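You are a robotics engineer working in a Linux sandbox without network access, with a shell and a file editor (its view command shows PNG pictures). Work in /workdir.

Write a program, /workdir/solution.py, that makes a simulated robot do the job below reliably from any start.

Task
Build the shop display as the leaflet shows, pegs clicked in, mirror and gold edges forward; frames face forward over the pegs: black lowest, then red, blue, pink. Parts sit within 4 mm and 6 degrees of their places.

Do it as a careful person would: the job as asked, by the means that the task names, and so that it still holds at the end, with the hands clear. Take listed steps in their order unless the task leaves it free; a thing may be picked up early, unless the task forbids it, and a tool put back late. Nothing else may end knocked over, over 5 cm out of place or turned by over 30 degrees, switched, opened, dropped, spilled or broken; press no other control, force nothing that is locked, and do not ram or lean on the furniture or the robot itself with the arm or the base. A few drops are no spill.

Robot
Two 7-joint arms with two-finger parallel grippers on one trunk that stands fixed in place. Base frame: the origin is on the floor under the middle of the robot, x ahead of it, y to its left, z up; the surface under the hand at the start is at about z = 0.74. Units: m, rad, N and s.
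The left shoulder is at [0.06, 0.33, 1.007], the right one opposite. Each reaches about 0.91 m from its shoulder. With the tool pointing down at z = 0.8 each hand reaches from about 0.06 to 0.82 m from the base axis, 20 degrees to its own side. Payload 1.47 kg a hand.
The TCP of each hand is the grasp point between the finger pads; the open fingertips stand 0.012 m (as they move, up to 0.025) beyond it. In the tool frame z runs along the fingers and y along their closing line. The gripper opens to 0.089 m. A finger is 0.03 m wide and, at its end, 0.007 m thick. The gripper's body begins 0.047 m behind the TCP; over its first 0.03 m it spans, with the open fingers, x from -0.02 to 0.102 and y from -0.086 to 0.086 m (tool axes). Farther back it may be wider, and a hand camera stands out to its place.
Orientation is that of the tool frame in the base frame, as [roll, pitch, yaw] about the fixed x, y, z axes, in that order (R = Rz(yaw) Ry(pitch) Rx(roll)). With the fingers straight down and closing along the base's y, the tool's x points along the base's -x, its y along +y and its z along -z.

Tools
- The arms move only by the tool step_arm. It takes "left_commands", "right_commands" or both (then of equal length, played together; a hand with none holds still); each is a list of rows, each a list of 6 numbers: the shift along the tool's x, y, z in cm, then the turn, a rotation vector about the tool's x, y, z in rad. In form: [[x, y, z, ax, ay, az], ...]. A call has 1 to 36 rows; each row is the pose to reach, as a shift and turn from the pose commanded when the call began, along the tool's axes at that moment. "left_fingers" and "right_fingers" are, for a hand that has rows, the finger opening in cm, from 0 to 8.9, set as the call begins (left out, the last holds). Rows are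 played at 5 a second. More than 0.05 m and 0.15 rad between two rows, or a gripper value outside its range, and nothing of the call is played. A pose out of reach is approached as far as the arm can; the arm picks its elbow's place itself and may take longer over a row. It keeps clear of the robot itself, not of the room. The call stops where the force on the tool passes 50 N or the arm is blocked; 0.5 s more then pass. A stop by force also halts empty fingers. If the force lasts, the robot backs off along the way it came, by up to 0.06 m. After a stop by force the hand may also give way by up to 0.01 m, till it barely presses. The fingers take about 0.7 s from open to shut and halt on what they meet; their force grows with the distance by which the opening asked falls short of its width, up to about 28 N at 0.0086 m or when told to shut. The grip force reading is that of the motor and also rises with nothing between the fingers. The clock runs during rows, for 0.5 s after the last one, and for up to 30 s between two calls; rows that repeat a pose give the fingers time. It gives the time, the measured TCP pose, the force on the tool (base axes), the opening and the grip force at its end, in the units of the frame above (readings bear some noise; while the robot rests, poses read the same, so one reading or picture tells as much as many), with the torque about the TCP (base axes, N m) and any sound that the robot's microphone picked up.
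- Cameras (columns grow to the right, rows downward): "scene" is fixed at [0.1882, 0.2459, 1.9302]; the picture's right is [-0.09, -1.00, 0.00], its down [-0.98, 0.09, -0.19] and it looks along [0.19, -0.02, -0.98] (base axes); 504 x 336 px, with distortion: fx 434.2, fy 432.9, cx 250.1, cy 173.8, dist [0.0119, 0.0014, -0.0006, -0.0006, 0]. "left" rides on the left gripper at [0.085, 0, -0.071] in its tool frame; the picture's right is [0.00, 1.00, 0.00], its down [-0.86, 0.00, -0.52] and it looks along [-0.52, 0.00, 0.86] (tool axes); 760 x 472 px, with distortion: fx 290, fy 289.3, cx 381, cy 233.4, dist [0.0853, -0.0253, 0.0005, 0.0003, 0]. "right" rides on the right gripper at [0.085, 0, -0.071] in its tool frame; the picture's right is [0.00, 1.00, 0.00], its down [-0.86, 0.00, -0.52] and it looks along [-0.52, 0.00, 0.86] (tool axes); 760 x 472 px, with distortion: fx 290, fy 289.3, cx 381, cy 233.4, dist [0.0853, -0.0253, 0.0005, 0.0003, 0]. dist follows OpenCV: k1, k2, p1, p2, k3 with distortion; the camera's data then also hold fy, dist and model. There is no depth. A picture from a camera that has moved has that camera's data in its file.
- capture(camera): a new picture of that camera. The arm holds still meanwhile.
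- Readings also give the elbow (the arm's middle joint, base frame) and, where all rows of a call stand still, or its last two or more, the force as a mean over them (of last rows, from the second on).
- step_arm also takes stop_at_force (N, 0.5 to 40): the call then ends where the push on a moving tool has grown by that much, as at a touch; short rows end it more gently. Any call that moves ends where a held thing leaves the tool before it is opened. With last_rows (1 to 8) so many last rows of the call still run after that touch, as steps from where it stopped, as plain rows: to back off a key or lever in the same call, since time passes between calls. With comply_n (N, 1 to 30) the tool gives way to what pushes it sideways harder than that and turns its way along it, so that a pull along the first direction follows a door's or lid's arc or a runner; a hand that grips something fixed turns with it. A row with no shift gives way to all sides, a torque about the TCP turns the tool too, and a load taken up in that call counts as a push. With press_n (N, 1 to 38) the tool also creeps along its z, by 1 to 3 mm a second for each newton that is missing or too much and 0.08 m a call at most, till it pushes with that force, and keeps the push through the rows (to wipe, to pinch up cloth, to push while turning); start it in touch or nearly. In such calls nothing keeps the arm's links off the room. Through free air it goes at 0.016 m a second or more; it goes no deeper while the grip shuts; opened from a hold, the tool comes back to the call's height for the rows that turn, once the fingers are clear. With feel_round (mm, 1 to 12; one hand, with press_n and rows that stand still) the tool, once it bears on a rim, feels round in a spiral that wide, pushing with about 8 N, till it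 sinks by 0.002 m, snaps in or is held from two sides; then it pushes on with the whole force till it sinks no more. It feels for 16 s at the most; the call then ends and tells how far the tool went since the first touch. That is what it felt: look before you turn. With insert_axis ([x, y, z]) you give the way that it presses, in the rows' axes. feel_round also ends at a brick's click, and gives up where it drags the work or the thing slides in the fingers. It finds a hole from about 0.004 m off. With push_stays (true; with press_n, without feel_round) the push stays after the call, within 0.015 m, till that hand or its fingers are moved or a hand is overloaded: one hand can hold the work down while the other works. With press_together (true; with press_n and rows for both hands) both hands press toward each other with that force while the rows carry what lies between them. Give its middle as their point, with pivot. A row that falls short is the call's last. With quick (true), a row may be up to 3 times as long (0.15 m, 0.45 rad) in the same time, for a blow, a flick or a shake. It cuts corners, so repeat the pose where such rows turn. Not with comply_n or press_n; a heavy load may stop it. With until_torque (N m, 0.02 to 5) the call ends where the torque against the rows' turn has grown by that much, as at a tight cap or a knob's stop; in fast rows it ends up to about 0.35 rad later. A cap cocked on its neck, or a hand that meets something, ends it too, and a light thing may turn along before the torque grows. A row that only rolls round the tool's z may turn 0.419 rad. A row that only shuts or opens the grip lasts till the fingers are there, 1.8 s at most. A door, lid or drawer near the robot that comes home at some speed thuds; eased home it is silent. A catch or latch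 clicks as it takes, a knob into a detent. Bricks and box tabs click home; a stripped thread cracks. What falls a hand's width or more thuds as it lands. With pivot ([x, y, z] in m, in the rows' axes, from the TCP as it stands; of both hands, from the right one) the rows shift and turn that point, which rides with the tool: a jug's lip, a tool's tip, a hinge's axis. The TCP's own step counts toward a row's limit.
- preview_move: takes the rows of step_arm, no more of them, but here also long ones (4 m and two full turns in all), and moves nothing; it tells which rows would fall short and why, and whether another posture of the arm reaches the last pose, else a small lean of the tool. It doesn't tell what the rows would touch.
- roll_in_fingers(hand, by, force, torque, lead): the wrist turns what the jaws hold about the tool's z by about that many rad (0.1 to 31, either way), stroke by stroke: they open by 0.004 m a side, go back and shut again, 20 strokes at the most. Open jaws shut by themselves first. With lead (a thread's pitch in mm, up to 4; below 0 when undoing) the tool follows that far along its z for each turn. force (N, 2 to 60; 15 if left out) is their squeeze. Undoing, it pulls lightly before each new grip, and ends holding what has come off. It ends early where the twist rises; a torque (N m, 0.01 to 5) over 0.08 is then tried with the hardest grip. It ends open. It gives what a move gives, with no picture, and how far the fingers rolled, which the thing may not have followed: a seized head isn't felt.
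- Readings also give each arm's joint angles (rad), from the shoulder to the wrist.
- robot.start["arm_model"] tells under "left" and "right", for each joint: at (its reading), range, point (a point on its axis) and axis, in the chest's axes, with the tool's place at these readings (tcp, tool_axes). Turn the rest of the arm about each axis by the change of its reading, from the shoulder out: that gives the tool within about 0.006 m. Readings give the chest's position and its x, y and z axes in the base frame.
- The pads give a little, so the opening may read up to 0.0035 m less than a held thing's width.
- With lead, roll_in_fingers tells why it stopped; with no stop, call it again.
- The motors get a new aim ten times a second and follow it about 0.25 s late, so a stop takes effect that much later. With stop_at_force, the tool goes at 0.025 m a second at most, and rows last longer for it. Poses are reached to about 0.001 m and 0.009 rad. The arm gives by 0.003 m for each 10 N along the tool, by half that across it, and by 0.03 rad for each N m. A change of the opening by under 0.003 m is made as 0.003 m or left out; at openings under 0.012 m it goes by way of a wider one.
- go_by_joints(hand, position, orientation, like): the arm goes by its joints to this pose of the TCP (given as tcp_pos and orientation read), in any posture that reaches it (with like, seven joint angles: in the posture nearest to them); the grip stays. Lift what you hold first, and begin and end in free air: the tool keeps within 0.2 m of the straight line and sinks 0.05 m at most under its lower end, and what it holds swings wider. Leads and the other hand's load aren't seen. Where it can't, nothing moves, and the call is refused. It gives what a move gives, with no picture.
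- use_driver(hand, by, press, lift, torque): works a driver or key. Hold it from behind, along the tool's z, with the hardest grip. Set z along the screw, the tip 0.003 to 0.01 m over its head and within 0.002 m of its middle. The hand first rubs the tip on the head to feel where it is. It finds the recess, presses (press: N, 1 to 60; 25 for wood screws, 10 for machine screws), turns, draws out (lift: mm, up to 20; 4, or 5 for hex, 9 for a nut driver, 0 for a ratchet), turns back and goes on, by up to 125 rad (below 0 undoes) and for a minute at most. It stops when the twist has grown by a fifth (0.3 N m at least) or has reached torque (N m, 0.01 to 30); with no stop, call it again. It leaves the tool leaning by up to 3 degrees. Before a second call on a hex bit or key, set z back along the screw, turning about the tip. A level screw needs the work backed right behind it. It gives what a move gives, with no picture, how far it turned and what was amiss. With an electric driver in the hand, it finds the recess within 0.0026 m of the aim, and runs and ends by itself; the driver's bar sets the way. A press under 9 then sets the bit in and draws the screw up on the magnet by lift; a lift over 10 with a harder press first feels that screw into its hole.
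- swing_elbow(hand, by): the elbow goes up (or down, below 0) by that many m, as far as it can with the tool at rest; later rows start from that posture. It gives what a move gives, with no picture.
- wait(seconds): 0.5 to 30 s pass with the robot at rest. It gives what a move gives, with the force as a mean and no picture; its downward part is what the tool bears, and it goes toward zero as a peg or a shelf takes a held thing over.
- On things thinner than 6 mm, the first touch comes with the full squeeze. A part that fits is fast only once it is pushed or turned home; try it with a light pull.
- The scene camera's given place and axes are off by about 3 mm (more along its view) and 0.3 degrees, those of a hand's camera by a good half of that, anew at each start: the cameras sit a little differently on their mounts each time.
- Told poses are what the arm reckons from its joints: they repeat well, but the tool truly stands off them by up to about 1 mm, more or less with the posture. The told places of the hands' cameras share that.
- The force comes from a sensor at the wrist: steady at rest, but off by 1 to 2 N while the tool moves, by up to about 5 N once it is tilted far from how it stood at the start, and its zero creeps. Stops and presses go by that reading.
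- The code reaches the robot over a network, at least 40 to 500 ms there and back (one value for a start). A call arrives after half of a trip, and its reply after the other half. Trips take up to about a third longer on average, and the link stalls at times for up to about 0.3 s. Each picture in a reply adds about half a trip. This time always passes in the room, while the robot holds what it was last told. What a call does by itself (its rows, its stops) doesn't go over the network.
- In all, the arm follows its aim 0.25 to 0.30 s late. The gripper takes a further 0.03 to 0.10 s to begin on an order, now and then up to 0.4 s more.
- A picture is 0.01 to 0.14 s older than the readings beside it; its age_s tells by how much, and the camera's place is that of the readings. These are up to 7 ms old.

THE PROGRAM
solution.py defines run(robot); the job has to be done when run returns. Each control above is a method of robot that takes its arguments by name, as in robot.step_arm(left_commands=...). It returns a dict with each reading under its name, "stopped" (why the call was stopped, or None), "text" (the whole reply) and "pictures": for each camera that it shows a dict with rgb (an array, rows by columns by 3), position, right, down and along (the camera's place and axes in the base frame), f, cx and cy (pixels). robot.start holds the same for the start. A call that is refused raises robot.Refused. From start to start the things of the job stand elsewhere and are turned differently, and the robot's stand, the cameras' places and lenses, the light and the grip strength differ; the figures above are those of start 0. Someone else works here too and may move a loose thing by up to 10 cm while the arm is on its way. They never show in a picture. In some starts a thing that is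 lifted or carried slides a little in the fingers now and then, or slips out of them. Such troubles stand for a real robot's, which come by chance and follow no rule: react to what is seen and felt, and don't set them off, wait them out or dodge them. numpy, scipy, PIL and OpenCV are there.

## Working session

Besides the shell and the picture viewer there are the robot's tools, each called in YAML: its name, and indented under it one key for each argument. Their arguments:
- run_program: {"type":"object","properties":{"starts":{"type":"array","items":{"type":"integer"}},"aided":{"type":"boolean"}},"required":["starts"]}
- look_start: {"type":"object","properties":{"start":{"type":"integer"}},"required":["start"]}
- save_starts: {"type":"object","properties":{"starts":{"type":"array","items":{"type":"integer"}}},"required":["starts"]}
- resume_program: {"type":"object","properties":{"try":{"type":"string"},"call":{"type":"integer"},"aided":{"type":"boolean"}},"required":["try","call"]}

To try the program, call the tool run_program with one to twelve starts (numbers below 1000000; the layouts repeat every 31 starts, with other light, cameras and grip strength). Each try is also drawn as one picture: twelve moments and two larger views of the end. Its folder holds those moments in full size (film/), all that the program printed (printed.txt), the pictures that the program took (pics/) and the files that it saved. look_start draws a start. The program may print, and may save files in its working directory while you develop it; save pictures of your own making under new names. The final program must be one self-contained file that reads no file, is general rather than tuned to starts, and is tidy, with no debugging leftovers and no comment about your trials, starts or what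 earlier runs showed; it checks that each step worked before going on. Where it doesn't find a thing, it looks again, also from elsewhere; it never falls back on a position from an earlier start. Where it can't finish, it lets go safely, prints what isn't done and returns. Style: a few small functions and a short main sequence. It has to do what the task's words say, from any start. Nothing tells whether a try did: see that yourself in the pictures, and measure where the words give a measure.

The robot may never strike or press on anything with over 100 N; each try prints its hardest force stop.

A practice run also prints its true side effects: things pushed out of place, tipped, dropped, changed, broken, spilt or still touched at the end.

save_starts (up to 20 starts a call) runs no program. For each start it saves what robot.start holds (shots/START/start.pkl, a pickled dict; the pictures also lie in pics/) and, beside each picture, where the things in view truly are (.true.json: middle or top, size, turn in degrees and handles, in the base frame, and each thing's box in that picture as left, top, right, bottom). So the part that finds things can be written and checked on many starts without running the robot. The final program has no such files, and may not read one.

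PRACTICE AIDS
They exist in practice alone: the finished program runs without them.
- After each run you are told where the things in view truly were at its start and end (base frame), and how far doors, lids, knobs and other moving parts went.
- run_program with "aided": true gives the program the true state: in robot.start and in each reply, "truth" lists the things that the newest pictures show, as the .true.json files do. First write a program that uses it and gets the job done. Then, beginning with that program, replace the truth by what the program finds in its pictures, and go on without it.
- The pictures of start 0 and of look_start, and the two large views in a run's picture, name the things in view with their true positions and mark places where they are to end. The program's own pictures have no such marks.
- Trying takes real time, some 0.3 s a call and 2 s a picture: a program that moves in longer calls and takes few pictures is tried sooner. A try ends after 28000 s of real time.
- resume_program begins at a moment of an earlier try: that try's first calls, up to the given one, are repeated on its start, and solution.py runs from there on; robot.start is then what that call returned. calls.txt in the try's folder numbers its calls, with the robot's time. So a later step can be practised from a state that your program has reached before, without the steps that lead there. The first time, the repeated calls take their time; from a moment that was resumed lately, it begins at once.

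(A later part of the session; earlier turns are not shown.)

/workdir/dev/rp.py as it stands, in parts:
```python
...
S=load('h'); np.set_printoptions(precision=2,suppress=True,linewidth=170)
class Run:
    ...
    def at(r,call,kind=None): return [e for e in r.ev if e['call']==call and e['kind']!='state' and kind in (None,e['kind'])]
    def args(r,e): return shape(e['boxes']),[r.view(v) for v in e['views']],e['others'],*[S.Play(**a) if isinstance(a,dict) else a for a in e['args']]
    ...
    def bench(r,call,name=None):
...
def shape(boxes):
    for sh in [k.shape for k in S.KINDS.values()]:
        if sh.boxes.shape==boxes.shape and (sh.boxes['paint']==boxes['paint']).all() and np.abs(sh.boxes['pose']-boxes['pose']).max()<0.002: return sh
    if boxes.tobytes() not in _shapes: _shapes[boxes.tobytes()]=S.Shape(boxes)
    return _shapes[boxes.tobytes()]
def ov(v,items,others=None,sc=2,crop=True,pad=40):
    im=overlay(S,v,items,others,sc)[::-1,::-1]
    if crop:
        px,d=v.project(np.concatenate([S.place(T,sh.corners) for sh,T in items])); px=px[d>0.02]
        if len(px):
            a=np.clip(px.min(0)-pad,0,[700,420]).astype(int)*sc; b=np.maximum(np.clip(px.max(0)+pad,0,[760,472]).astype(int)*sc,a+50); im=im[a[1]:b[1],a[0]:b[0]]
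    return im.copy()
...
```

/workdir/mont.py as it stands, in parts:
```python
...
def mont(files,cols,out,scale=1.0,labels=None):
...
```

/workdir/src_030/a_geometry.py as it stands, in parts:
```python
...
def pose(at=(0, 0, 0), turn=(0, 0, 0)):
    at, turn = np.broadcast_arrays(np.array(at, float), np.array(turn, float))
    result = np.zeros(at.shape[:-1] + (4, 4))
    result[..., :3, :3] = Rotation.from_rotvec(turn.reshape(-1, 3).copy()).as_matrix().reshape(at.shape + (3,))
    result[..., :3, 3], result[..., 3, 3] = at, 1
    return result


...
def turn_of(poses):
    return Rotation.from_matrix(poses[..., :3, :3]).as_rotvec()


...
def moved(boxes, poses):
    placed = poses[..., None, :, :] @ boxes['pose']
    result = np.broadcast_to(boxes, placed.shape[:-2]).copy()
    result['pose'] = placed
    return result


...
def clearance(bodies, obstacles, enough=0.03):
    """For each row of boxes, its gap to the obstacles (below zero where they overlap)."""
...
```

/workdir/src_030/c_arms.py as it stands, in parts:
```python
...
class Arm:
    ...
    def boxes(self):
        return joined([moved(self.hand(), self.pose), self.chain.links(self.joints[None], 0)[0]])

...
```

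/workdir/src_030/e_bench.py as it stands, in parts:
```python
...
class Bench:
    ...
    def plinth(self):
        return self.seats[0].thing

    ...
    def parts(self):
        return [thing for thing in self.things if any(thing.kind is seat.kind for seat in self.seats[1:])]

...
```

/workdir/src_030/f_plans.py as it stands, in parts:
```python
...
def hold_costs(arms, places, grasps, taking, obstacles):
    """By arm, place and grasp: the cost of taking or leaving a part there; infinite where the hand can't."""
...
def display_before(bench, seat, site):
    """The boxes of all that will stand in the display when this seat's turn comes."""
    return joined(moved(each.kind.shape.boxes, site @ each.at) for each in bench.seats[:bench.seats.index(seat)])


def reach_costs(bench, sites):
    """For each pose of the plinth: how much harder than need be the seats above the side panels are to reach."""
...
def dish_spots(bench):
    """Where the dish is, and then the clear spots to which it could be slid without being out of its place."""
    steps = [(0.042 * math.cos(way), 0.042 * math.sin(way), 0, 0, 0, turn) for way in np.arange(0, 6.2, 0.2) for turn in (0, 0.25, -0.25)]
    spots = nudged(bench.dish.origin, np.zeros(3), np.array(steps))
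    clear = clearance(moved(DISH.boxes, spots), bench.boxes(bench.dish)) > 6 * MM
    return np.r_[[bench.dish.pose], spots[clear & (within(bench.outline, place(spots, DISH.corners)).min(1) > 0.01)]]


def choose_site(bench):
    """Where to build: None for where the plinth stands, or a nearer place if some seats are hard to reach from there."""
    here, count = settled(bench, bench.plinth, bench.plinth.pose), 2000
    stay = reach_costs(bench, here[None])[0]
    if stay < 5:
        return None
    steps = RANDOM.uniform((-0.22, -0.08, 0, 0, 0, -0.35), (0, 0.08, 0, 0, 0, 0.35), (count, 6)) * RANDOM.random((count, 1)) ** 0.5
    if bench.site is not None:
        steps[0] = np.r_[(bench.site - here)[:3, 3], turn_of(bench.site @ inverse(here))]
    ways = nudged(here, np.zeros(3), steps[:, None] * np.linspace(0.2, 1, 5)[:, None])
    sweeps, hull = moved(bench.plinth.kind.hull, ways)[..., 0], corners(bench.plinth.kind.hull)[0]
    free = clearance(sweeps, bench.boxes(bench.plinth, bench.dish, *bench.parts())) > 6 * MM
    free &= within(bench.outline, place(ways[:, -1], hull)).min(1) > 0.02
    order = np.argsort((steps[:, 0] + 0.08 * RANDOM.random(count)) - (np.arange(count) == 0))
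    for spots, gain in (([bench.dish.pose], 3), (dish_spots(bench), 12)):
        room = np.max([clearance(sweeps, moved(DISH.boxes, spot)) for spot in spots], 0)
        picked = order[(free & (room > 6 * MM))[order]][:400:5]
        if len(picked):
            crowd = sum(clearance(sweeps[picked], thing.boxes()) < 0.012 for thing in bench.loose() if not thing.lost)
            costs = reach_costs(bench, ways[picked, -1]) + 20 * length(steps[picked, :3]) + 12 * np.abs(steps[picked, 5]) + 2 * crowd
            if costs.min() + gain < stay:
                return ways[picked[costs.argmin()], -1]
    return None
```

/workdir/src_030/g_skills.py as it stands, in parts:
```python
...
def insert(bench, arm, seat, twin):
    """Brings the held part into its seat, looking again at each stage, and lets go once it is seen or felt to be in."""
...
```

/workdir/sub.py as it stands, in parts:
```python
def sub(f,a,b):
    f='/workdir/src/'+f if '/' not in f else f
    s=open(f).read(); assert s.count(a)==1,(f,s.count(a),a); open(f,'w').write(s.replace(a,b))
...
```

View /workdir/view/a.png

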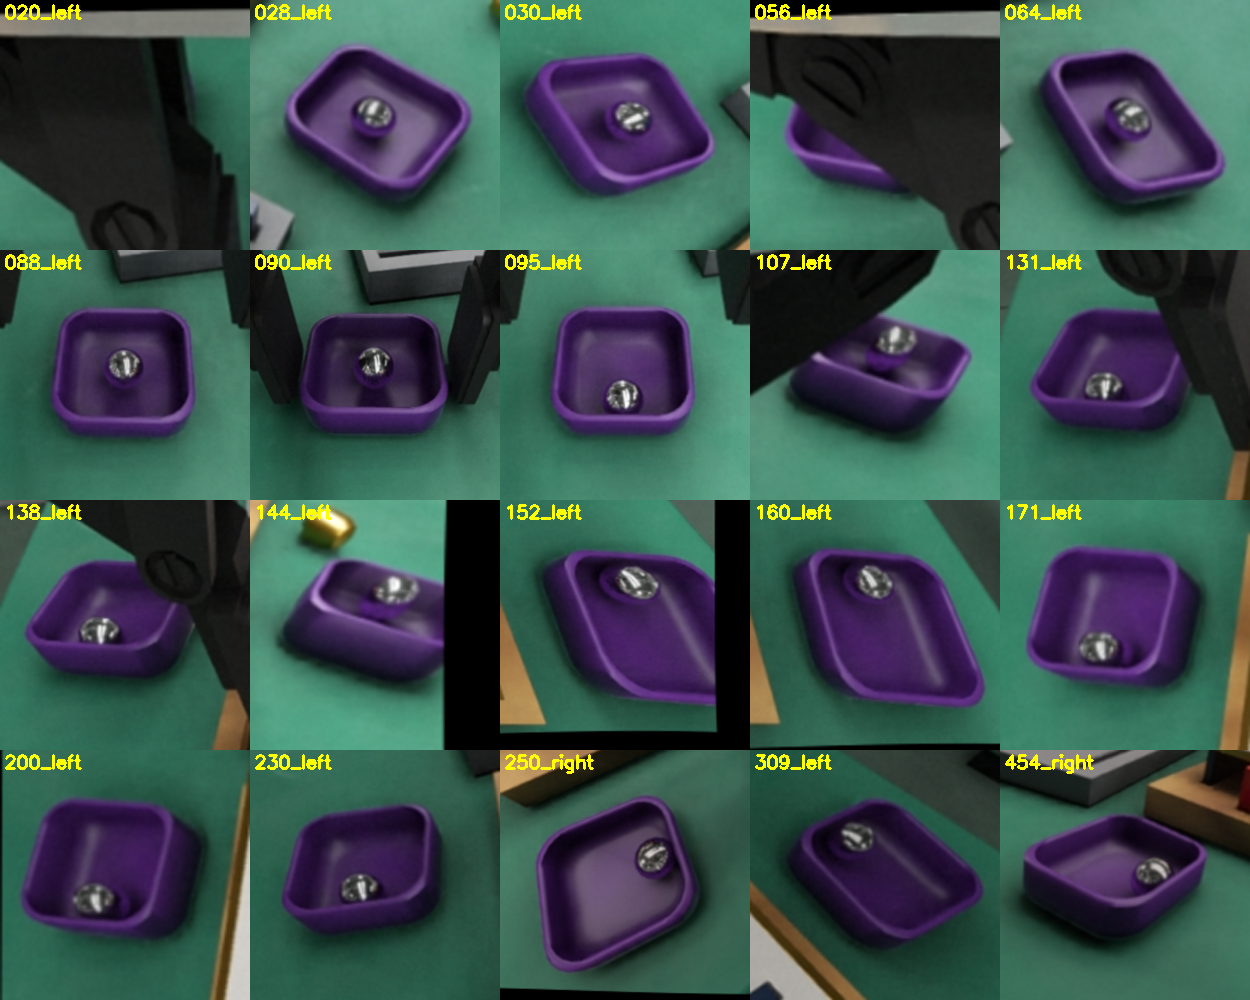

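```bash
cd /workdir && sed -i 's/steps = \[(0.042 \* math.cos(way), 0.042 \* math.sin(way), 0, 0, 0, turn)/steps = [(0.029 * math.cos(way), 0.029 * math.sin(way), 0, 0, 0, turn)/' src/f_plans.py && sed -i 's/Where the dish is, and then the clear spots to which it could be slid without being out of its place./Where the dish is, and then the clear spots to which it could be slid with its ball, which rolls, still in its place./' src/f_plans.py && cat > dev/t78b.py <<'E'
from rp import *
r=Run('030_78'); B=r.bench(85,'prepare'); print(B.plinth.pose[:3,3], S.reach_costs(B,B.plinth.pose[None]))
def per_seat(site):
    out=[]; fixtures=B.boxes(B.plinth,*B.parts())
    for seat in B.seats[3:]:
        g=seat.kind.grasps; g=g[S.clearance(S.moved(g['leaving'],seat.at),S.display_before(B,seat,np.eye(4)),S.MM)>0.5*S.MM]; g=g[np.argsort(g['cost'])[:60]]
        out.append(S.hold_costs(B.arms,(site@seat.at)[None],g,False,fixtures).min()-g['cost'][0])
    return np.array(out)
print(per_seat(B.plinth.pose))
for k in range(3):
    B.site=None; s=S.choose_site(B)
    if s is None: print(None); continue
    print(s[:3,3]*1000,np.degrees(S.turn_of(s)[2]),S.reach_costs(B,s[None]),per_seat(s))
s=S.pose((0.663,0.150,0.74),(0,0,np.radians(-98.6))); print(per_seat(s))
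E
OMP_NUM_THREADS=1 python dev/t78b.py
```

```text
[0.72 0.17 0.74] [inf]
[0.   0.   0.79  inf 0.   0.   1.1   inf 4.1   inf 0.   0.   0.31 1.79 3.99]
None
[658.42 164.39 740.  ] -100.01370733018484 [6.55] [0.   0.   0.   1.07 0.   0.   0.   0.77 2.   2.72 0.   0.   0.   0.   0.  ]
[655.82 161.57 740.  ] -102.6089685041632 [5.66] [0.   0.   0.   1.07 0.   0.   0.   0.68 2.   1.91 0.   0.   0.   0.   0.  ]
[0.   0.   0.   1.32 0.   0.   0.   1.33 2.   3.27 0.   0.   0.   0.   0.  ]
```

```bash
cd /workdir && cat > /tmp/e3.py <<'E'
import sys; sys.path.insert(0,'/workdir')
from sub import sub, between
sub('f_plans.py','def choose_site(bench):','def choose_site(bench, tries=5):')
sub('f_plans.py','''                return ways[picked[costs.argmin()], -1]
    return None
''','''                return ways[picked[costs.argmin()], -1]
    return choose_site(bench, tries - 1) if math.isinf(stay) and tries else None
''')
E
python /tmp/e3.py; grep -n "bring\|TROUBLE\|GAVE\|draw\|set_aside" runs/030_start77/log.txt | cut -c1-150 | head -70
```

```text
97:    47 #19     draw_shelf shelf@(825 647 755)
98:    47 #19      TROUBLE the hands can not get at the shelf
100:    47 #19  bring seat side panel (78 9 8)
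187:   113 #36  bring seat side panel (-78 9 8)
277:   152 #54     draw_shelf shelf@(825 647 755)
278:   152 #54      TROUBLE the hands can not get at the shelf
280:   152 #54   draw_display 
281:   152 #54    draw plinth@(659 303 750) (584 301 740) yaw -90.3 tilt 0.0
310:   206 #64     draw_shelf shelf@(825 647 755)
311:   206 #64      TROUBLE the hands can not get at the shelf
313:   206 #64  bring seat shelf (0 -77 42)
396:   244 #80  bring seat shelf (0 -27 70)
479:   277 #96  bring seat shelf (0 23 98)
562:   310 #112 bring seat shelf (0 73 126)
566:   310 #112   draw_shelf shelf@(824 647 755)
581:   333 #120 bring seat shelf (0 73 126)
661:   367 #136 bring seat peg (0 -88 42)
669:   377 #137    TROUBLE the right hand found no way
770:   493 #179 bring seat peg (0 -38 70)
786:   511 #184   TROUBLE the peg is not where it was
788:   511 #184 bring seat peg (0 -38 70)
882:   609 #218 bring seat peg (0 12 98)
946:   666 #234     TROUBLE no place to look from
985:   701 #243     TROUBLE no place to look from
1016:   735 #250   TROUBLE the peg does not go into its place
1036:   749 #257 bring seat peg (0 12 98)
1108:   806 #282 bring seat peg (0 62 126)
1205:   908 #315     TROUBLE no place to look from
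1283:   996 #336   TROUBLE the peg does not go into its place
1303:  1012 #343 bring seat peg (0 62 126)
1307:  1012 #343   TROUBLE the hands can not get at the peg
1309:  1012 #343 bring seat peg (0 62 126)
1313:  1012 #343   TROUBLE the hands can not get at the peg
1315:  1012 #343 GAVE UP peg
1316:  1012 #343 bring seat mirror (0 109 124)
1407:  1065 #364 bring seat header (0 109 224)
1492:  1112 #382 bring seat name plate (0 -116 10)
1579:  1165 #401 bring seat black frame (0 -86 47)
1639:  1210 #416     TROUBLE no place to look from
1669:  1222 #421 bring seat red frame (0 -36 75)
1697:  1249 #431    TROUBLE the right hand found no way
1772:  1290 #446 bring seat blue frame (0 14 103)
1869:  1366 #469 bring seat pink frame (0 64 131)
```

```bash
cd /workdir && python dev/lg.py 030_77 218 345 | cut -c1-200
```

```text
218   step l n=5 fingers=3.0 -> (552.0 299.1 894.1) F(0.3 0.5 -0.3) w30.1 = 1
218 bring seat peg (0 12 98)
218  best_plan peg@(595 119 762) = plan 2.1 left grasp at(0 0 15) z(00 00 -1.00) x(-0.71 -0.71 0.00) w13
218  take_hold peg@(595 119 762) left grasp at(0 0 15) z(00 00 -1.00) x(-0.71 -0.71 0.00) w13
218   park right
218   move left (595 119 834) yaw -135.0 tilt 180 0.025 step l n=24 fingers=2.5 -> (594.2 119.3 833.8) F(0.1 0.5 -0.2) w24.8 
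220   track peg@(595 119 762) 0.70 of 129 moved (-0.4 -1.3 0) (0.2 0.1 -6.5) =  (594 118 752) yaw 0 tilt 0.2 | e-t (-0.8 0.1 0.4) yaw -114.0 tilt 0
220   track mirror@(723 123 800) 0.70 of 13 moved (0.4 -0.1 0.0) (0 0 0.1) =  (723 123 744) yaw -3.2 tilt 0 | e-t (1.2 1.3 0.0) yaw -3.0 tilt 0
221   step l n=11 saf=6 -> (594.1 117.8 783.7) F(0.2 0.6 -0.3) w24.8
221   close_on left peg@(594 118 762) step l n=2 fingers=0 -> (594.1 117.7 783.8) F(0.1 0.5 -0.2) w12.7 step l n=6  -> (593.9 118.2 824.4) F(0.5 0.4 -0.5) w12.7
223  insert left seat peg (0 12 98) (0 0 0) yaw 150 tilt 0.0
223   park right
223   move left (603 300 900) yaw -73.7 tilt 180.0 step l n=30  -> (601.5 300.2 899.7) F(0.1 0.5 -0.2) w12.7 
224   track_held left
225    fit share 0.37 of 87 moved (0.2 -0.5 -0.6) (0 0.1 0)
225    fit share 0.34 of 87 moved (0.2 -0.5 -0.8) (0.2 0.2 0.0) =  (602 300 867) yaw 61.1 tilt 0.2 | e-t (-0.3 -1.0 -0.3) yaw -53.0 tilt 0
225    track plinth@(590 300 749) 0.004 0.69 of 209 moved (0 0.5 -0.6) (0 0 0.1) =  (590 300 739) yaw -88.6 tilt 0 | e-t (-1.6 1.4 -0.6) yaw -89.0 tilt 0
225    fit share 0.80 of 60 moved (0 0.2 0.0) (0 0 -0.1) = (602 301 837) yaw -88.7 tilt 0.0
225   misfit 9.34 (0.9 -0.8 29.9) (0 -0.1 -0.2)
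226   step l n=5 saf=5 -> (602.9 300.6 879.7) F(0.2 0.5 -0.3) w12.7
226   track_held left 0
227    fit share 0.34 of 85 moved (0 -0.1 -0.1) (0 0 0)
227    fit share 0.33 of 80 moved (-0.1 -0.1 -0.1) (0.1 0.1 0) =  (603 301 847) yaw 61.6 tilt 0.3 | e-t (0.1 -1.5 -0.4) yaw -53.0 tilt 0
227    track plinth@(590 300 749) 0.004 0.69 of 179 moved (0.3 -0.1 -0.6) (0 0 0.0) =  (591 300 739) yaw -88.6 tilt 0 | e-t (-1.3 1.2 -0.6) yaw -89.0 tilt 0
227    fit share 0.67 of 59 moved (-0.1 0.1 0.0) (0 0 0.0) = (603 301 837) yaw -88.6 tilt 0.0
227   misfit 3.06 (0.2 0.4 9.8) (0 0.3 0.2)
227   find_hole left peg (602 301 870) yaw -73.6 tilt 179.9
228    step l n=22 saf=3.5 -> (602.8 291.7 875.5) F(0 0.6 0.0) M(06 0.00 0.00) w12.7 STOP16 touch
229    step l n=18 saf=3.5 -> (602.6 301.4 875.6) F(0 0.6 0.0) M(08 0.03 01) w12.7 STOP16 touch
229    feel_round left 5
230     step l n=5 press_n=5 feel_round=3 -> (603.1 304.0 875.3) F(-2.5 -0.2 6.0) w12.7
230     bear left 2 2
231      step l n=1  -> (603.1 304.3 875.3) F(-0.3 -0.4 2.4) w12.7 = 0
232   step l n=5  -> (602.5 304.6 899.1) F(0.1 0.4 -0.2) w12.7
232   park right
232   move left (602 301 901) yaw -73.6 tilt 179.9 step l n=3  -> (601.2 301.3 900.1) F(-0.1 0.6 -0.3) w12.7
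233   track_held left 1
234    fit share 0.39 of 88 moved (-0.1 0 0.0) (0 -0.1 0.0)
234    fit share 0.39 of 88 moved (-0.1 0.2 0) (0.2 -0.1 0.1)
234    look_at 0.164
234     TROUBLE no place to look from =  (601 301 868) yaw 61.5 tilt 0.4 | e-t (0.4 -1.0 0.1) yaw -53.0 tilt 0
234    track plinth@(591 300 749) 0.004 0.69 of 206 moved (-0.3 0 -0.6) (0 0 0) =  (590 300 739) yaw -88.6 tilt 0 | e-t (-1.5 1.1 -0.6) yaw -89.0 tilt 0
234    fit share 0.80 of 62 moved (-0.2 0.2 0.0) (0 0 0) = (602 301 837) yaw -88.6 tilt 0.0
234   misfit 9.44 (-0.3 -0.9 30.2) (0.2 -0.3 0.2)
235   step l n=6 saf=5 -> (602.6 300.3 879.3) F(-0.1 0.6 -0.1) w12.7
235   track_held left 0
236    fit share 0.35 of 81 moved (0 0 0.0) (0 0 0.0)
236    fit share 0.36 of 81 moved (0 0.2 -0.1) (0.3 0 0.0) =  (603 300 847) yaw 61.5 tilt 0.3 | e-t (-0.2 -0.8 -0.7) yaw -53.0 tilt 0
236    track plinth@(590 300 749) 0.004 0.66 of 178 moved (0.1 0.2 -0.9) (0 0 0.0) =  (591 300 739) yaw -88.6 tilt 0 | e-t (-1.4 1.3 -0.9) yaw -89.0 tilt 0
236    fit share 0.73 of 59 moved (-0.2 0.2 0.0) (0 0 0) = (602 301 837) yaw -88.6 tilt 0.0
236   misfit 3.04 (0.6 0.4 9.7) (0.2 0.2 0.2)
236   find_hole left peg (602 301 870) yaw -73.7 tilt 179.9
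237    step l n=22 saf=3.5 -> (602.8 292.3 875.3) F(0.1 0.6 0.3) M(06 0.01 0.01) w12.7 STOP16 touch
238    step l n=17 saf=3.5 -> (602.3 300.7 875.0) F(-0.1 0.5 0.1) M(05 0.03 0.00) w12.7 STOP15 touch
238    feel_round left 5
239     step l n=5 press_n=5 feel_round=3 -> (600.1 300.2 875.0) F(-0.1 0.1 4.7) w12.7
239     bear left 2 2
240      step l n=1  -> (599.9 300.5 875.1) F(1.0 0.1 2.7) w12.7 = 0
241   step l n=5  -> (599.5 301.5 898.8) F(-0.2 0.4 -0.1) w12.7
241   park right
241   move left (602 301 901) yaw -73.7 tilt 179.9 step l n=5  -> (602.0 300.5 900.1) F(-0.3 0.4 -0.1) w12.7
242   track_held left 1
243    fit share 0.32 of 86 moved (0.1 0.1 0.1) (0 0 0)
243    fit share 0.34 of 82 moved (0.1 0.2 0.1) (0.2 0 0)
243    look_at 0.164
243     TROUBLE no place to look from =  (602 300 868) yaw 61.1 tilt 0.4 | e-t (0 -1.5 -0.8) yaw -54.0 tilt 1
243    track plinth@(591 300 749) 0.004 0.69 of 206 moved (-0.1 -0.4 -0.7) (0 0 -0.1) =  (591 300 739) yaw -88.7 tilt 0 | e-t (-1.5 0.8 -0.7) yaw -89.0 tilt 0
243    fit share 0.81 of 64 moved (-0.2 0 0.0) (0 0 0.0) = (602 300 837) yaw -88.6 tilt 0.0
243   misfit 9.51 (-0.3 -0.2 30.4) (-0.4 0.1 -0.2)
244   step l n=6 saf=5 -> (601.7 300.6 879.7) F(-0.2 0.4 -0.3) w12.7
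244   track_held left 0
245    fit share 0.38 of 78 moved (-0.1 0 0.0) (0 -0.1 0.0)
245    fit share 0.42 of 84 moved (-0.2 0.3 -0.2) (0.5 0 0.1) =  (602 301 847) yaw 61.7 tilt 0.3 | e-t (0.9 -1.4 -0.2) yaw -53.0 tilt 1
245    track plinth@(591 300 749) 0.004 0.67 of 182 moved (0.3 0.1 -0.8) (0 0 0.0) =  (591 300 739) yaw -88.7 tilt 0 | e-t (-1.2 0.9 -0.8) yaw -89.0 tilt 0
245    fit share 0.71 of 58 moved (-0.3 0 0.1) (0 0 0.1) = (602 300 837) yaw -88.6 tilt 0.0
245   misfit 3.16 (-0.4 -0.6 10.1) (0.3 0.1 0.3)
245   find_hole left peg (602 300 870) yaw -73.7 tilt 179.9
246    step l n=23 saf=3.5 -> (602.9 290.7 875.2) F(-0.3 0.4 0.0) M(04 05 0.00) w12.7 STOP17 touch
247    step l n=18 saf=3.5 -> (602.3 301.1 874.8) F(-0.2 0.4 0.0) M(03 03 0.00) w12.7 STOP16 touch
247    feel_round left 5
248     step l n=5 press_n=5 feel_round=3 -> (602.1 303.2 874.9) F(-2.8 -1.1 6.7) w12.7
248     bear left 2 2
249      step l n=1  -> (601.5 304.5 875.0) F(0.1 0.3 1.5) w12.7 = 0
250   step l n=5  -> (601.5 304.7 899.2) F(-0.5 0.4 -0.3) w12.7
250   TROUBLE the peg does not go into its place
250 empty_hands
250  put_down left (594 118 752) yaw 0 tilt 0.2
250   park right
250   move left (594 118 819) yaw -135.1 tilt 179.7 step l n=19  -> (594.3 118.9 817.0) F(-0.4 0.4 -0.4) w12.7 
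251   track_held left
252    fit share 0.42 of 90 moved (0.2 0.2 0.3) (0 0 0)
252    fit share 0.39 of 92 moved (0.5 0.6 0) (0 0.1 0.0) =  (594 119 785) yaw 0.2 tilt 0.4 | e-t (-0.6 0.2 -0.7) yaw -115.0 tilt 1
253   step l n=6 saf=3 -> (593.7 117.5 792.0) F(-0.5 0.4 -0.1) w12.7
254   step l n=5 saf=3 -> (594.1 118.1 783.5) F(-0.4 0.6 -0.4) w12.7
254   let_go left step l n=2 fingers=2.0 -> (594.1 118.1 783.6) F(-0.2 0.5 -0.3) w19.5 step l n=5  -> (594.0 117.5 833.6) F(-0.4 0.6 -0.3) w19.5
257   track peg@(594 118 762) 0.68 of 136 moved (0.1 0 0) (0.3 0.2 0.2) =  (595 118 751) yaw 0 tilt 0.4 | e-t (-0.5 -0.7 -0.2) yaw -116.0 tilt 0
257 bring seat peg (0 12 98)
257  best_plan peg@(595 118 762) = plan 4.9 left grasp at(0 0 15) z(00 00 -1.00) x(-0.71 -0.71 0.00) w13
257  take_hold peg@(595 118 762) left grasp at(0 0 15) z(00 00 -1.00) x(-0.71 -0.71 0.00) w13
257   park right
257   move left (595 118 835) yaw -135.0 tilt 179.6 0.025 step l n=3  -> (594.6 117.4 835.5) F(-0.4 0.5 -0.3) w19.5 step l n=2 fingers=2.5 -> (594.6 117.5 835.3) F(-0.3 0.5 -0.3) w24.8
260   track peg@(595 118 762) 0.69 of 131 moved (0.3 0.4 0) (0.1 0 -2.2) =  (595 119 751) yaw 0 tilt 0.4 | e-t (-0.2 -0.3 -0.2) yaw -116.0 tilt 0
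260   track mirror@(723 123 800) 0.70 of 13 moved (0.4 0.1 0.0) (0 0 0.0) =  (724 123 744) yaw -3.2 tilt 0 | e-t (1.6 1.4 0.0) yaw -3.0 tilt 0
261   step l n=11 saf=6 -> (594.4 118.8 785.3) F(-0.5 0.5 -0.3) w24.8
261   close_on left peg@(595 119 762) step l n=2 fingers=0 -> (594.4 118.6 785.5) F(-0.4 0.5 -0.4) w12.7 step l n=6  -> (594.6 118.8 825.8) F(-0.5 0.6 -0.5) w12.7
263  insert left seat peg (0 12 98) 
263   park right
263   move left (603 300 902) yaw 136.3 tilt 180.0 step l n=24  -> (509.1 575.3 1076.1) F(0.4 0.2 -0.3) w12.7  step l n=24  -> (601.7 299.2 903.2) F(-0.4 0.6 -0.2) w12.7 
265   track_held left
266    fit share 0.41 of 88 moved (-0.1 0.2 -0.2) (0 0 0)
266    fit share 0.40 of 90 moved (0.2 -0.1 -0.6) (0 0 0.0) =  (602 299 869) yaw -88.5 tilt 0.3 | e-t (-0.2 0.4 -0.7) yaw 156.0 tilt 1
266    track plinth@(591 300 749) 0.004 0.65 of 219 moved (0.5 -0.6 -0.7) (0 0 0.1) =  (591 299 739) yaw -88.6 tilt 0 | e-t (-0.7 0.3 -0.7) yaw -89.0 tilt 0
266    fit share 0.54 of 80 moved (-0.3 0.1 -0.1) (0 0 0) = (603 300 837) yaw -88.6 tilt 0.0
266   misfit 9.93 (0.2 -1.1 31.8) (0.3 0.2 0.1)
267   step l n=6 saf=5 -> (603.3 299.8 881.1) F(-0.3 0.5 -0.4) w12.7
267   track_held left 0
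268    fit share 0.40 of 82 moved (-0.1 0 -0.1) (0 0 0)
268    fit share 0.40 of 90 moved (0 -0.2 -0.4) (0 0 0.0) =  (603 300 847) yaw -88.6 tilt 0.3 | e-t (-0.9 1.0 -0.9) yaw 156.0 tilt 1
268    track plinth@(591 299 749) 0.004 0.64 of 196 moved (-0.2 0 -0.8) (0 0 -0.1) =  (591 299 739) yaw -88.7 tilt 0 | e-t (-0.9 0.3 -0.8) yaw -89.0 tilt 0
268    fit share 0.62 of 78 moved (-0.3 0.1 -0.1) (0 0 0.0) = (603 300 837) yaw -88.7 tilt 0.0
268   misfit 3.00 (-0.3 0.3 9.6) (-0.2 0.2 0.1)
268   find_hole left peg (603 300 872) yaw 136.4 tilt 179.9
269    step l n=22 saf=3.5 -> (603.5 290.4 876.8) F(-0.3 0.6 0.3) M(06 04 01) w12.7 STOP16 touch
270    step l n=18 saf=3.5 -> (602.6 300.1 873.6) F(-0.3 0.6 0.3) M(08 0.00 0.00) w12.7 STOP18 touch = 1
270   let_go left step l n=2 fingers=2.0 -> (602.0 299.9 873.3) F(-0.2 0.8 -0.4) w19.5 step l n=5  -> (601.8 300.1 923.5) F(-0.1 0.6 -0.4) w19.5 = (603 300 837) yaw -88.7 tilt 0.0
272  click_in left
273   step l n=6 fingers=0 -> (602.5 300 891.6) F(-0.2 0.7 -0.2) w0.0
274   step l n=8 saf=4 -> (603.0 299.4 885.1) F(-0.6 0.8 0.5) M(09 03 0.01) w0 STOP7 touch
274   bear left 17 2
275    step l n=3  -> (603.9 299.3 884.5) F(-3.3 1.1 10.3) w0.0
276    step l n=1  -> (604.1 299.2 884.4) F(-3.8 1.3 14.5) w0.0
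276   bear left 27 3
277    step l n=2  -> (604.8 299.7 883.9) F(-5.6 1.0 21.7) w0.0
278    step l n=1  -> (604.6 299.3 883.8) F(-4.1 1.6 24.1) w0.0
279    step l n=1  -> (604.6 299.6 883.8) F(-4.5 1.3 25.8) w0.0
279   bear left 36 3
280    step l n=2  -> (604.5 299.6 883.7) F(-6.2 1.0 33.1) w0.0
281    step l n=1  -> (603.8 299.5 883.2) F(-6.3 1.3 33.5) SNAP w0.0
282   step l n=6 fingers=3.0 -> (602.2 299.1 921.9) F(-0.2 0.7 -0.2) w30.1 = 1
282 bring seat peg (0 62 126)
282  best_plan peg@(644 -165 746) = plan 10.3 right grasp at(0 0 -6) z(0.00 -1.00 0.00) x(0.00 00 -1.00) w13 > left grasp at(0 0 15) z(0.00 0.00 -1.00) x(1.00 0.00 0.00) w13 cpu 2.0
282  take_hold peg@(644 -165 746) right grasp at(0 0 -6) z(0.00 -1.00 0.00) x(0.00 00 -1.00) w13
282   park left
282    move left (300 620 1120) yaw 163.0 tilt 180.0 step l n=16  -> (299.1 617.5 1122.4) F(-0.1 0.8 -0.1) w30.1 
283   move right (660 -168 816) yaw -13.4 tilt 180 0.025 step r n=20  -> (660.4 -169.7 813.4) F(0.5 1.0 -0.4) w19.5  step r n=2 fingers=2.5 -> (660.4 -169.9 813.8) F(0.7 1.0 -0.4) w24.5
286   track peg@(644 -165 746) 0.74 of 156 moved (0.7 -0.4 0) (-0.1 -0.3 -6.5) =  (654 -169 746) yaw -109.8 tilt 90.3 | e-t (90.2 -463.0 -74.7) yaw 133.0 tilt 0
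286   track black frame@(686 -68 763) 0.45 of 337 moved (0 -0.1 -0.1) (0 0 0.0) =  (695 -70 739) yaw 74.9 tilt 0 | e-t (-1.9 0.5 -0.2) yaw 75.0 tilt 0
287   step r n=16 saf=6 -> (660 -170.7 766.0) F(0.2 0.7 -0.1) w24.5
287   close_on right peg@(644 -165 746) step r n=2 fingers=0 -> (659.9 -170.7 765.9) F(0.2 0.6 -0.1) w12.7 step r n=6  -> (659.8 -170.8 805.7) F(0.5 1.2 -0.1) w12.7
289  hand_over plan 10.3 right grasp at(0 0 -6) z(0.00 -1.00 0.00) x(0.00 00 -1.00) w13 > left grasp at(0 0 15) z(0.00 0.00 -1.00) x(1.00 0.00 0.00) w13
289   park left
289   move right (588 -238 870) yaw -53.2 tilt 109.0 step r n=18  -> (587.7 -237.4 870.5) F(-0.1 1.2 0.2) w12.7 
290   take_over right left grasp at(0 0 15) z(0.00 0.00 -1.00) x(1.00 0.00 0.00) w13
290    track_held right
291     fit share 0.39 of 82 moved (-0.2 0.1 -0.2) (0 0.1 0)
291     fit share 0.42 of 81 moved (-0.4 0.6 0.2) (-0.5 0.1 -0.1) =  (585 -217 870) yaw -171.8 tilt 22.2 | e-t (-20.6 -513.7 30.4) yaw 155.0 tilt 0
291    move left (569 -196 934) yaw -171.8 tilt 157.8 0.025 step l n=25 fingers=2.5 -> (625.2 294.7 1094.6) F(0 0.9 -0.2) w24.8  step l n=25 fingers=2.5 -> (572.0 -194.3 929.2) F(-0.4 0.7 -0.1) w24.8 
295    0.65 of 100 moved (-0.2 -0.7 0.1) (-0.5 0.2 -0.3)
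295    reach_in right left
296     step l n=6 saf=5 -> (575.6 -204.8 906.4) F(-0.5 0.7 0.0) w24.8
297     step l n=8 saf=3 -> (577.3 -207.3 899.7) F(-0.5 0.7 0.5) M(09 05 0.01) w24.8 STOP8 touch (hand on the other arm)
298     step l n=1 saf=8 -> (577.1 -207.0 900.3) F(-0.5 0.7 -0.1) w24.8 = 1
298    close_on left peg@(582 -214 879) step l n=2 fingers=0 -> (577.2 -207.1 900.7) F(-0.6 0.9 0.0) w12.7
299   let_go right step r n=2 fingers=2.0 -> (587.6 -237.9 869.7) F(0 1.3 0.2) w19.2 step r n=5  -> (591.6 -285.6 886.3) F(0 1.4 0.2) w19.2 step l n=2 fingers=0 -> (577.2 -207.2 900.6) F(-0.4 0.7 0.1)
302  insert left seat peg (0 62 126) 
302   park right
302    move right (300 -620 1120) yaw -55.8 tilt 180.0 step r n=17  -> (299.8 -618.8 1122.8) F(0.4 1.0 -0.1) w19.2 
303   move left (653 301 930) yaw -88.7 tilt 180.0 step l n=18  -> (650.7 301.0 931.6) F(-0.2 0.7 -0.4) w12.7 
304   track_held left
305    fit share 0.44 of 65 moved (-0.1 -0.9 -0.9) (0 0 0)
305    fit share 0.44 of 63 moved (0 -1.1 -0.8) (0.2 0 0.0) =  (651 300 897) yaw -88.5 tilt 0.2 | e-t (47.6 0.2 58.1) yaw 155.0 tilt 0
305    track plinth@(591 299 749) 0.004 0.69 of 206 moved (0.1 0.6 -0.4) (0 0 0.1) =  (591 300 740) yaw -88.5 tilt 0 | e-t (-0.8 0.9 -0.4) yaw -89.0 tilt 0
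305    fit share 0.81 of 68 moved (-0.2 0.1 0) (0 0 0.0) = (653 302 866) yaw -88.5 tilt 0.0
305   misfit 9.77 (1.4 -2.3 31.2) (0 0.2 0)
306   step l n=6 saf=5 -> (653.1 303.1 911.2) F(-0.1 0.7 -0.1) w12.7
306   track_held left 0
307    fit share 0.48 of 72 moved (0.1 -0.1 -0.1) (0 -0.1 0.0)
307    fit share 0.48 of 70 moved (0.1 0 -0.1) (0.4 0 0.0) =  (653 302 876) yaw -88.6 tilt 0.2 | e-t (50.2 2.2 37.6) yaw 155.0 tilt 0
307    track plinth@(591 300 750) 0.004 0.71 of 191 moved (0.3 0.4 -0.5) (0 0 0) =  (591 300 740) yaw -88.5 tilt 0 | e-t (-0.5 1.3 -0.5) yaw -89.0 tilt 0
307    fit share 0.79 of 55 moved (-0.1 0 -0.1) (0 0 0) = (653 302 865) yaw -88.6 tilt 0.0
307   misfit 3.36 (-0.3 0 10.7) (0 0.2 0)
307   find_hole left peg (653 303 900) yaw -88.6 tilt 179.9
308    step l n=23 saf=3.5 -> (653.8 293.2 905.1) F(0.2 0.8 0.4) M(09 0.02 0.00) w12.7 STOP18 touch
309    step l n=18 saf=3.5 -> (653.3 303.3 905.2) F(0 0.7 0.1) M(09 0.00 0.00) w12.7 STOP17 touch
309    feel_round left 5
310     step l n=5 press_n=5 feel_round=3 -> (650.9 302.5 905.2) F(1.4 0.5 4.8) w12.7
310     bear left 2 2
311      step l n=1  -> (650.8 303.0 905.2) F(1.2 0.4 3.5) w12.7
312      step l n=1  -> (650.5 302.6 905.2) F(0.9 0.6 2.6) w12.7 = 0
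313   step l n=5  -> (650.1 303.5 929.9) F(-0.1 0.7 -0.1) w12.7
313   park right
313   move left (653 303 931) yaw -88.6 tilt 179.9 step l n=3  -> (652.4 303.6 929.3) F(-0.1 0.6 -0.2) w12.7
314   track_held left 1
315    fit share 0.45 of 72 moved (0 0.1 0.1) (0 0 0.0)
315    fit share 0.47 of 70 moved (0 0.1 0.1) (0.2 0 0.0)
315    look_at 0.164
315     TROUBLE no place to look from =  (652 303 894) yaw -88.6 tilt 0.1 | e-t (49.4 3.7 55.8) yaw 155.0 tilt 0
315    track plinth@(591 300 750) 0.004 0.70 of 210 moved (-0.4 -0.2 -0.3) (0 0 -0.1) =  (591 300 740) yaw -88.6 tilt 0 | e-t (-1.0 1.1 -0.3) yaw -89.0 tilt 0
315    fit share 0.79 of 56 moved (-0.4 -0.2 -0.1) (0 0 0) = (653 301 866) yaw -88.6 tilt 0.0
315   misfit 9.00 (-1.2 -0.1 28.8) (-0.1 -0.1 0.0)
316   step l n=5 saf=5 -> (652.8 302.5 910.7) F(-0.1 0.7 0.0) w12.7
316   track_held left 0
317    fit share 0.49 of 72 moved (0 0 0.0) (0 0 0.0)
317    fit share 0.49 of 70 moved (0 0 0.0) (0.2 0 0.0) =  (653 302 876) yaw -88.5 tilt 0.4 | e-t (49.8 2.8 37.2) yaw 155.0 tilt 0
317    track plinth@(591 300 750) 0.004 0.70 of 191 moved (0 0 -0.5) (0 0 0.0) =  (591 300 740) yaw -88.6 tilt 0 | e-t (-1.0 1.2 -0.5) yaw -89.0 tilt 0
317    fit share 0.76 of 51 moved (-0.4 -0.2 0) (0 0 0) = (653 302 866) yaw -88.6 tilt 0.0
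317   misfit 3.20 (-0.3 0.3 10.2) (0 0.5 0.1)
317   find_hole left peg (652 302 900) yaw -88.6 tilt 179.9
318    step l n=22 saf=3.5 -> (653.2 292.9 905.3) F(-0.2 0.8 0.4) M(-0.10 0.01 0.00) w12.7 STOP17 touch
319    step l n=18 saf=3.5 -> (651.9 302.6 905.0) F(-0.1 0.6 0.6) M(07 0.01 01) w12.7 STOP17 touch
319    feel_round left 5
320     step l n=5 press_n=5 feel_round=3 -> (651.6 304.7 905.2) F(-1.9 0 5.6) w12.7
320     bear left 2 2
321      step l n=1  -> (651.7 304.9 905.2) F(-1.1 0.1 3.7) w12.7
322      step l n=1  -> (650.8 305.2 905.0) F(0.8 0.1 2.3) w12.7 = 0
323   step l n=5  -> (651.1 306.1 928.3) F(0 0.6 -0.1) w12.7
323   park right
323   move left (652 302 931) yaw -88.6 tilt 179.9 step l n=3  -> (652.9 303.1 930.4) F(-0.1 0.6 0.1) w12.7
324   track_held left 1
325    fit share 0.44 of 72 moved (0 0.1 0.1) (0 0 0)
325    fit share 0.47 of 70 moved (0 0.1 0.1) (0.3 0 0)
325    look_at 0.164
325     move right (525 233 1012) yaw 132.4 tilt 127.0 step r n=31  -> (524.0 233.2 1009.5) F(0 0.8 0.1) w19.2 
327    0.41 of 128 moved (-0.4 8.7 -8.6) (0.1 0.2 0.1)
327    park right
327     move right (300 -620 1120) yaw 6.8 tilt 180.0 step r n=29  -> (301.1 -620.8 1121.8) F(0.6 0.9 -0.4) w19.2  =  (652 311 887) yaw -88.3 tilt 0.4 | e-t (49.5 11.0 48.3) yaw 155.0 tilt 0
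328    track plinth@(591 300 750) 0.004 0.76 of 478 moved (0.4 0.2 -0.2) (0 0 0) =  (591 300 740) yaw -88.6 tilt 0 | e-t (-0.6 1.4 -0.2) yaw -89.0 tilt 0
328    fit share 0.84 of 170 moved (-0.3 0.2 0.1) (0 0 0) = (653 302 866) yaw -88.6 tilt 0.0
328   misfit 7.11 (-8.8 -0.3 21.0) (-0.3 0.3 0.3)
329   step l n=6 saf=5 -> (653.2 294.0 919.5) F(0 0.4 0.4) w12.7
329   track_held left 0
330    fit share 0.51 of 96 moved (0 0 0.0) (0 0 0)
330    fit share 0.51 of 96 moved (0 -0.3 0.4) (0.3 0 0) =  (653 302 876) yaw -88.7 tilt 0.3 | e-t (50.2 1.9 37.4) yaw 155.0 tilt 0
330    track plinth@(591 300 750) 0.004 0.74 of 215 moved (0.1 -0.4 -0.4) (0 0 0.1) =  (592 300 740) yaw -88.5 tilt 0 | e-t (-0.5 1.0 -0.4) yaw -89.0 tilt 0
330    fit share 0.80 of 62 moved (-0.3 0.2 -0.1) (0 0 0.0) = (653 302 866) yaw -88.5 tilt 0.0
330   misfit 3.25 (0 0 10.4) (0.1 0.3 -0.2)
330   find_hole left peg (653 294 909) yaw -88.6 tilt 179.8
331    step l n=22 saf=3.5 -> (653.2 285.2 904.7) F(0 0.5 0.9) M(05 0.02 01) w12.7 STOP22 touch
332    step l n=17 saf=3.5 -> (653.3 294.7 905.0) F(0.2 0.4 0.6) M(05 0.02 0.00) w12.7 STOP16 touch
332    feel_round left 5
333     step l n=5 press_n=5 feel_round=3 -> (650.9 294.9 904.9) F(1.2 0.6 4.4) w12.7
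333     bear left 2 2
334      step l n=1  -> (650.9 293.9 904.8) F(-0.2 0.6 5.3) w12.7
335      step l n=1  -> (650.5 294.1 904.8) F(0.9 0.4 2.7) w12.7 = 0
336   step l n=5  -> (650 293.9 930.1) F(0 0.3 0.1) w12.7
336   TROUBLE the peg does not go into its place
336 empty_hands
336  put_down left (508 804 740) yaw 24.0 tilt 0.2
336   park right
336   move left (515 807 819) yaw 23.8 tilt 179.7 step l n=30  -> (513.8 807.5 818.9) F(0 0.3 0.4) w12.7 
337   track_held left
338    fit share 0.45 of 96 moved (-0.1 -0.1 0.1) (0 0 0)
338    fit share 0.45 of 96 moved (0 0 0.3) (-0.2 0.2 0) =  (507 805 775) yaw 24.1 tilt 0.3 | e-t (-47.4 506.6 -35.1) yaw 133.0 tilt 0
339   step l n=7 saf=3 -> (515.1 807.3 791.7) F(0.2 0.5 0.5) w12.7
340   step l n=5 saf=3 -> (514.2 807.8 782.7) F(0.1 0.3 0.5) w12.7
340   let_go left step l n=2 fingers=2.0 -> (514.4 807.8 783.1) F(0 0.3 0.5) w19.5 step l n=5  -> (514.0 808.5 833.1) F(0.1 0.4 0.1) w19.5
343   track peg@(507 805 750) 0.56 of 108 moved (6.0 3.1 0) (112.6 -140.2 0.3) =  (513 808 760) yaw 180 tilt 179.7 | e-t (-40.8 509.7 -71.3) yaw 133.0 tilt 0
343 bring seat peg (0 62 126)
343  best_plan peg@(513 808 750) = plan inf 
343  unblock peg@(513 808 750)
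343   TROUBLE the hands can not get at the peg
343 empty_hands
343 bring seat peg (0 62 126)
343  best_plan peg@(513 808 750) = plan inf 
343  unblock peg@(513 808 750)
343   TROUBLE the hands can not get at the peg
343 empty_hands
343 GAVE UP peg
343 bring seat mirror (0 109 124)
343  best_plan mirror@(724 123 800) = plan 0.3 left grasp at(0 0 88) z(0.37 0.00 -0.93) x(0.93 0.00 0.37) w4
343  take_hold mirror@(724 123 800) left grasp at(0 0 88) z(0.37 0.00 -0.93) x(0.93 0.00 0.37) w4
343   park right
343   straighten left
343   move left (717 124 896) yaw -3.2 tilt 158.0 0.016 step l n=24 fingers=1.6 -> (716.1 123.8 894.2) F(0 0.2 0.4) w15.5 
345   track mirror@(724 123 800) 0.78 of 32 moved (-1.4 -0.8 -0.1) (0 0 0.1) =  (722 123 744) yaw -3.1 tilt 0 | e-t (0.2 0.6 0) yaw -3.0 tilt 0
```

```bash
cd /workdir && cat > dev/t77.py <<'E'
from rp import *
r=Run('030_77'); ims=[];labels=[]
for c,k in ((227,1),(236,1),(268,1),(307,1),(327,0)):
    e=r.at(c)[k]; sh,vs,others,*_=r.args(e)
    for v in vs:
        im=ov(v,[(sh,e['result']['pose'])],others,6,True,25); s=min(420/im.shape[1],520/im.shape[0]); ims.append(cv2.resize(im,None,fx=s,fy=s)); labels.append(str(c))
mont(ims,4,'view/a.png',labels=labels)
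E
OMP_NUM_THREADS=1 python dev/t77.py; grep -A4 "#230 \|#239 " runs/030_start77/log.txt | cut -c1-330 | head -14; grep -n "feel_round" runs/030_start77/calls.txt | head -3 | cut -c1-600
```

```text
   661 #230     step l n=5 press_n=5 feel_round=3 -> (603.1 304.0 875.3) F(-2.5 -0.2 6.0) w12.7 
   661 #230     bear left 2 2
   662 #231      step l n=1  -> (603.1 304.3 875.3) F(-0.3 -0.4 2.4) w12.7 
   662 #231    = 0 
   664 #232   step l n=5  -> (602.5 304.6 899.1) F(0.1 0.4 -0.2) w12.7 
   664 #232   park right
--
   696 #239     step l n=5 press_n=5 feel_round=3 -> (600.1 300.2 875.0) F(-0.1 0.1 4.7) w12.7 
   696 #239     bear left 2 2
   697 #240      step l n=1  -> (599.9 300.5 875.1) F(1.0 0.1 2.7) w12.7 
   697 #240    = 0 
   699 #241   step l n=5  -> (599.5 301.5 898.8) F(-0.2 0.4 -0.1) w12.7 
   699 #241   park right
```

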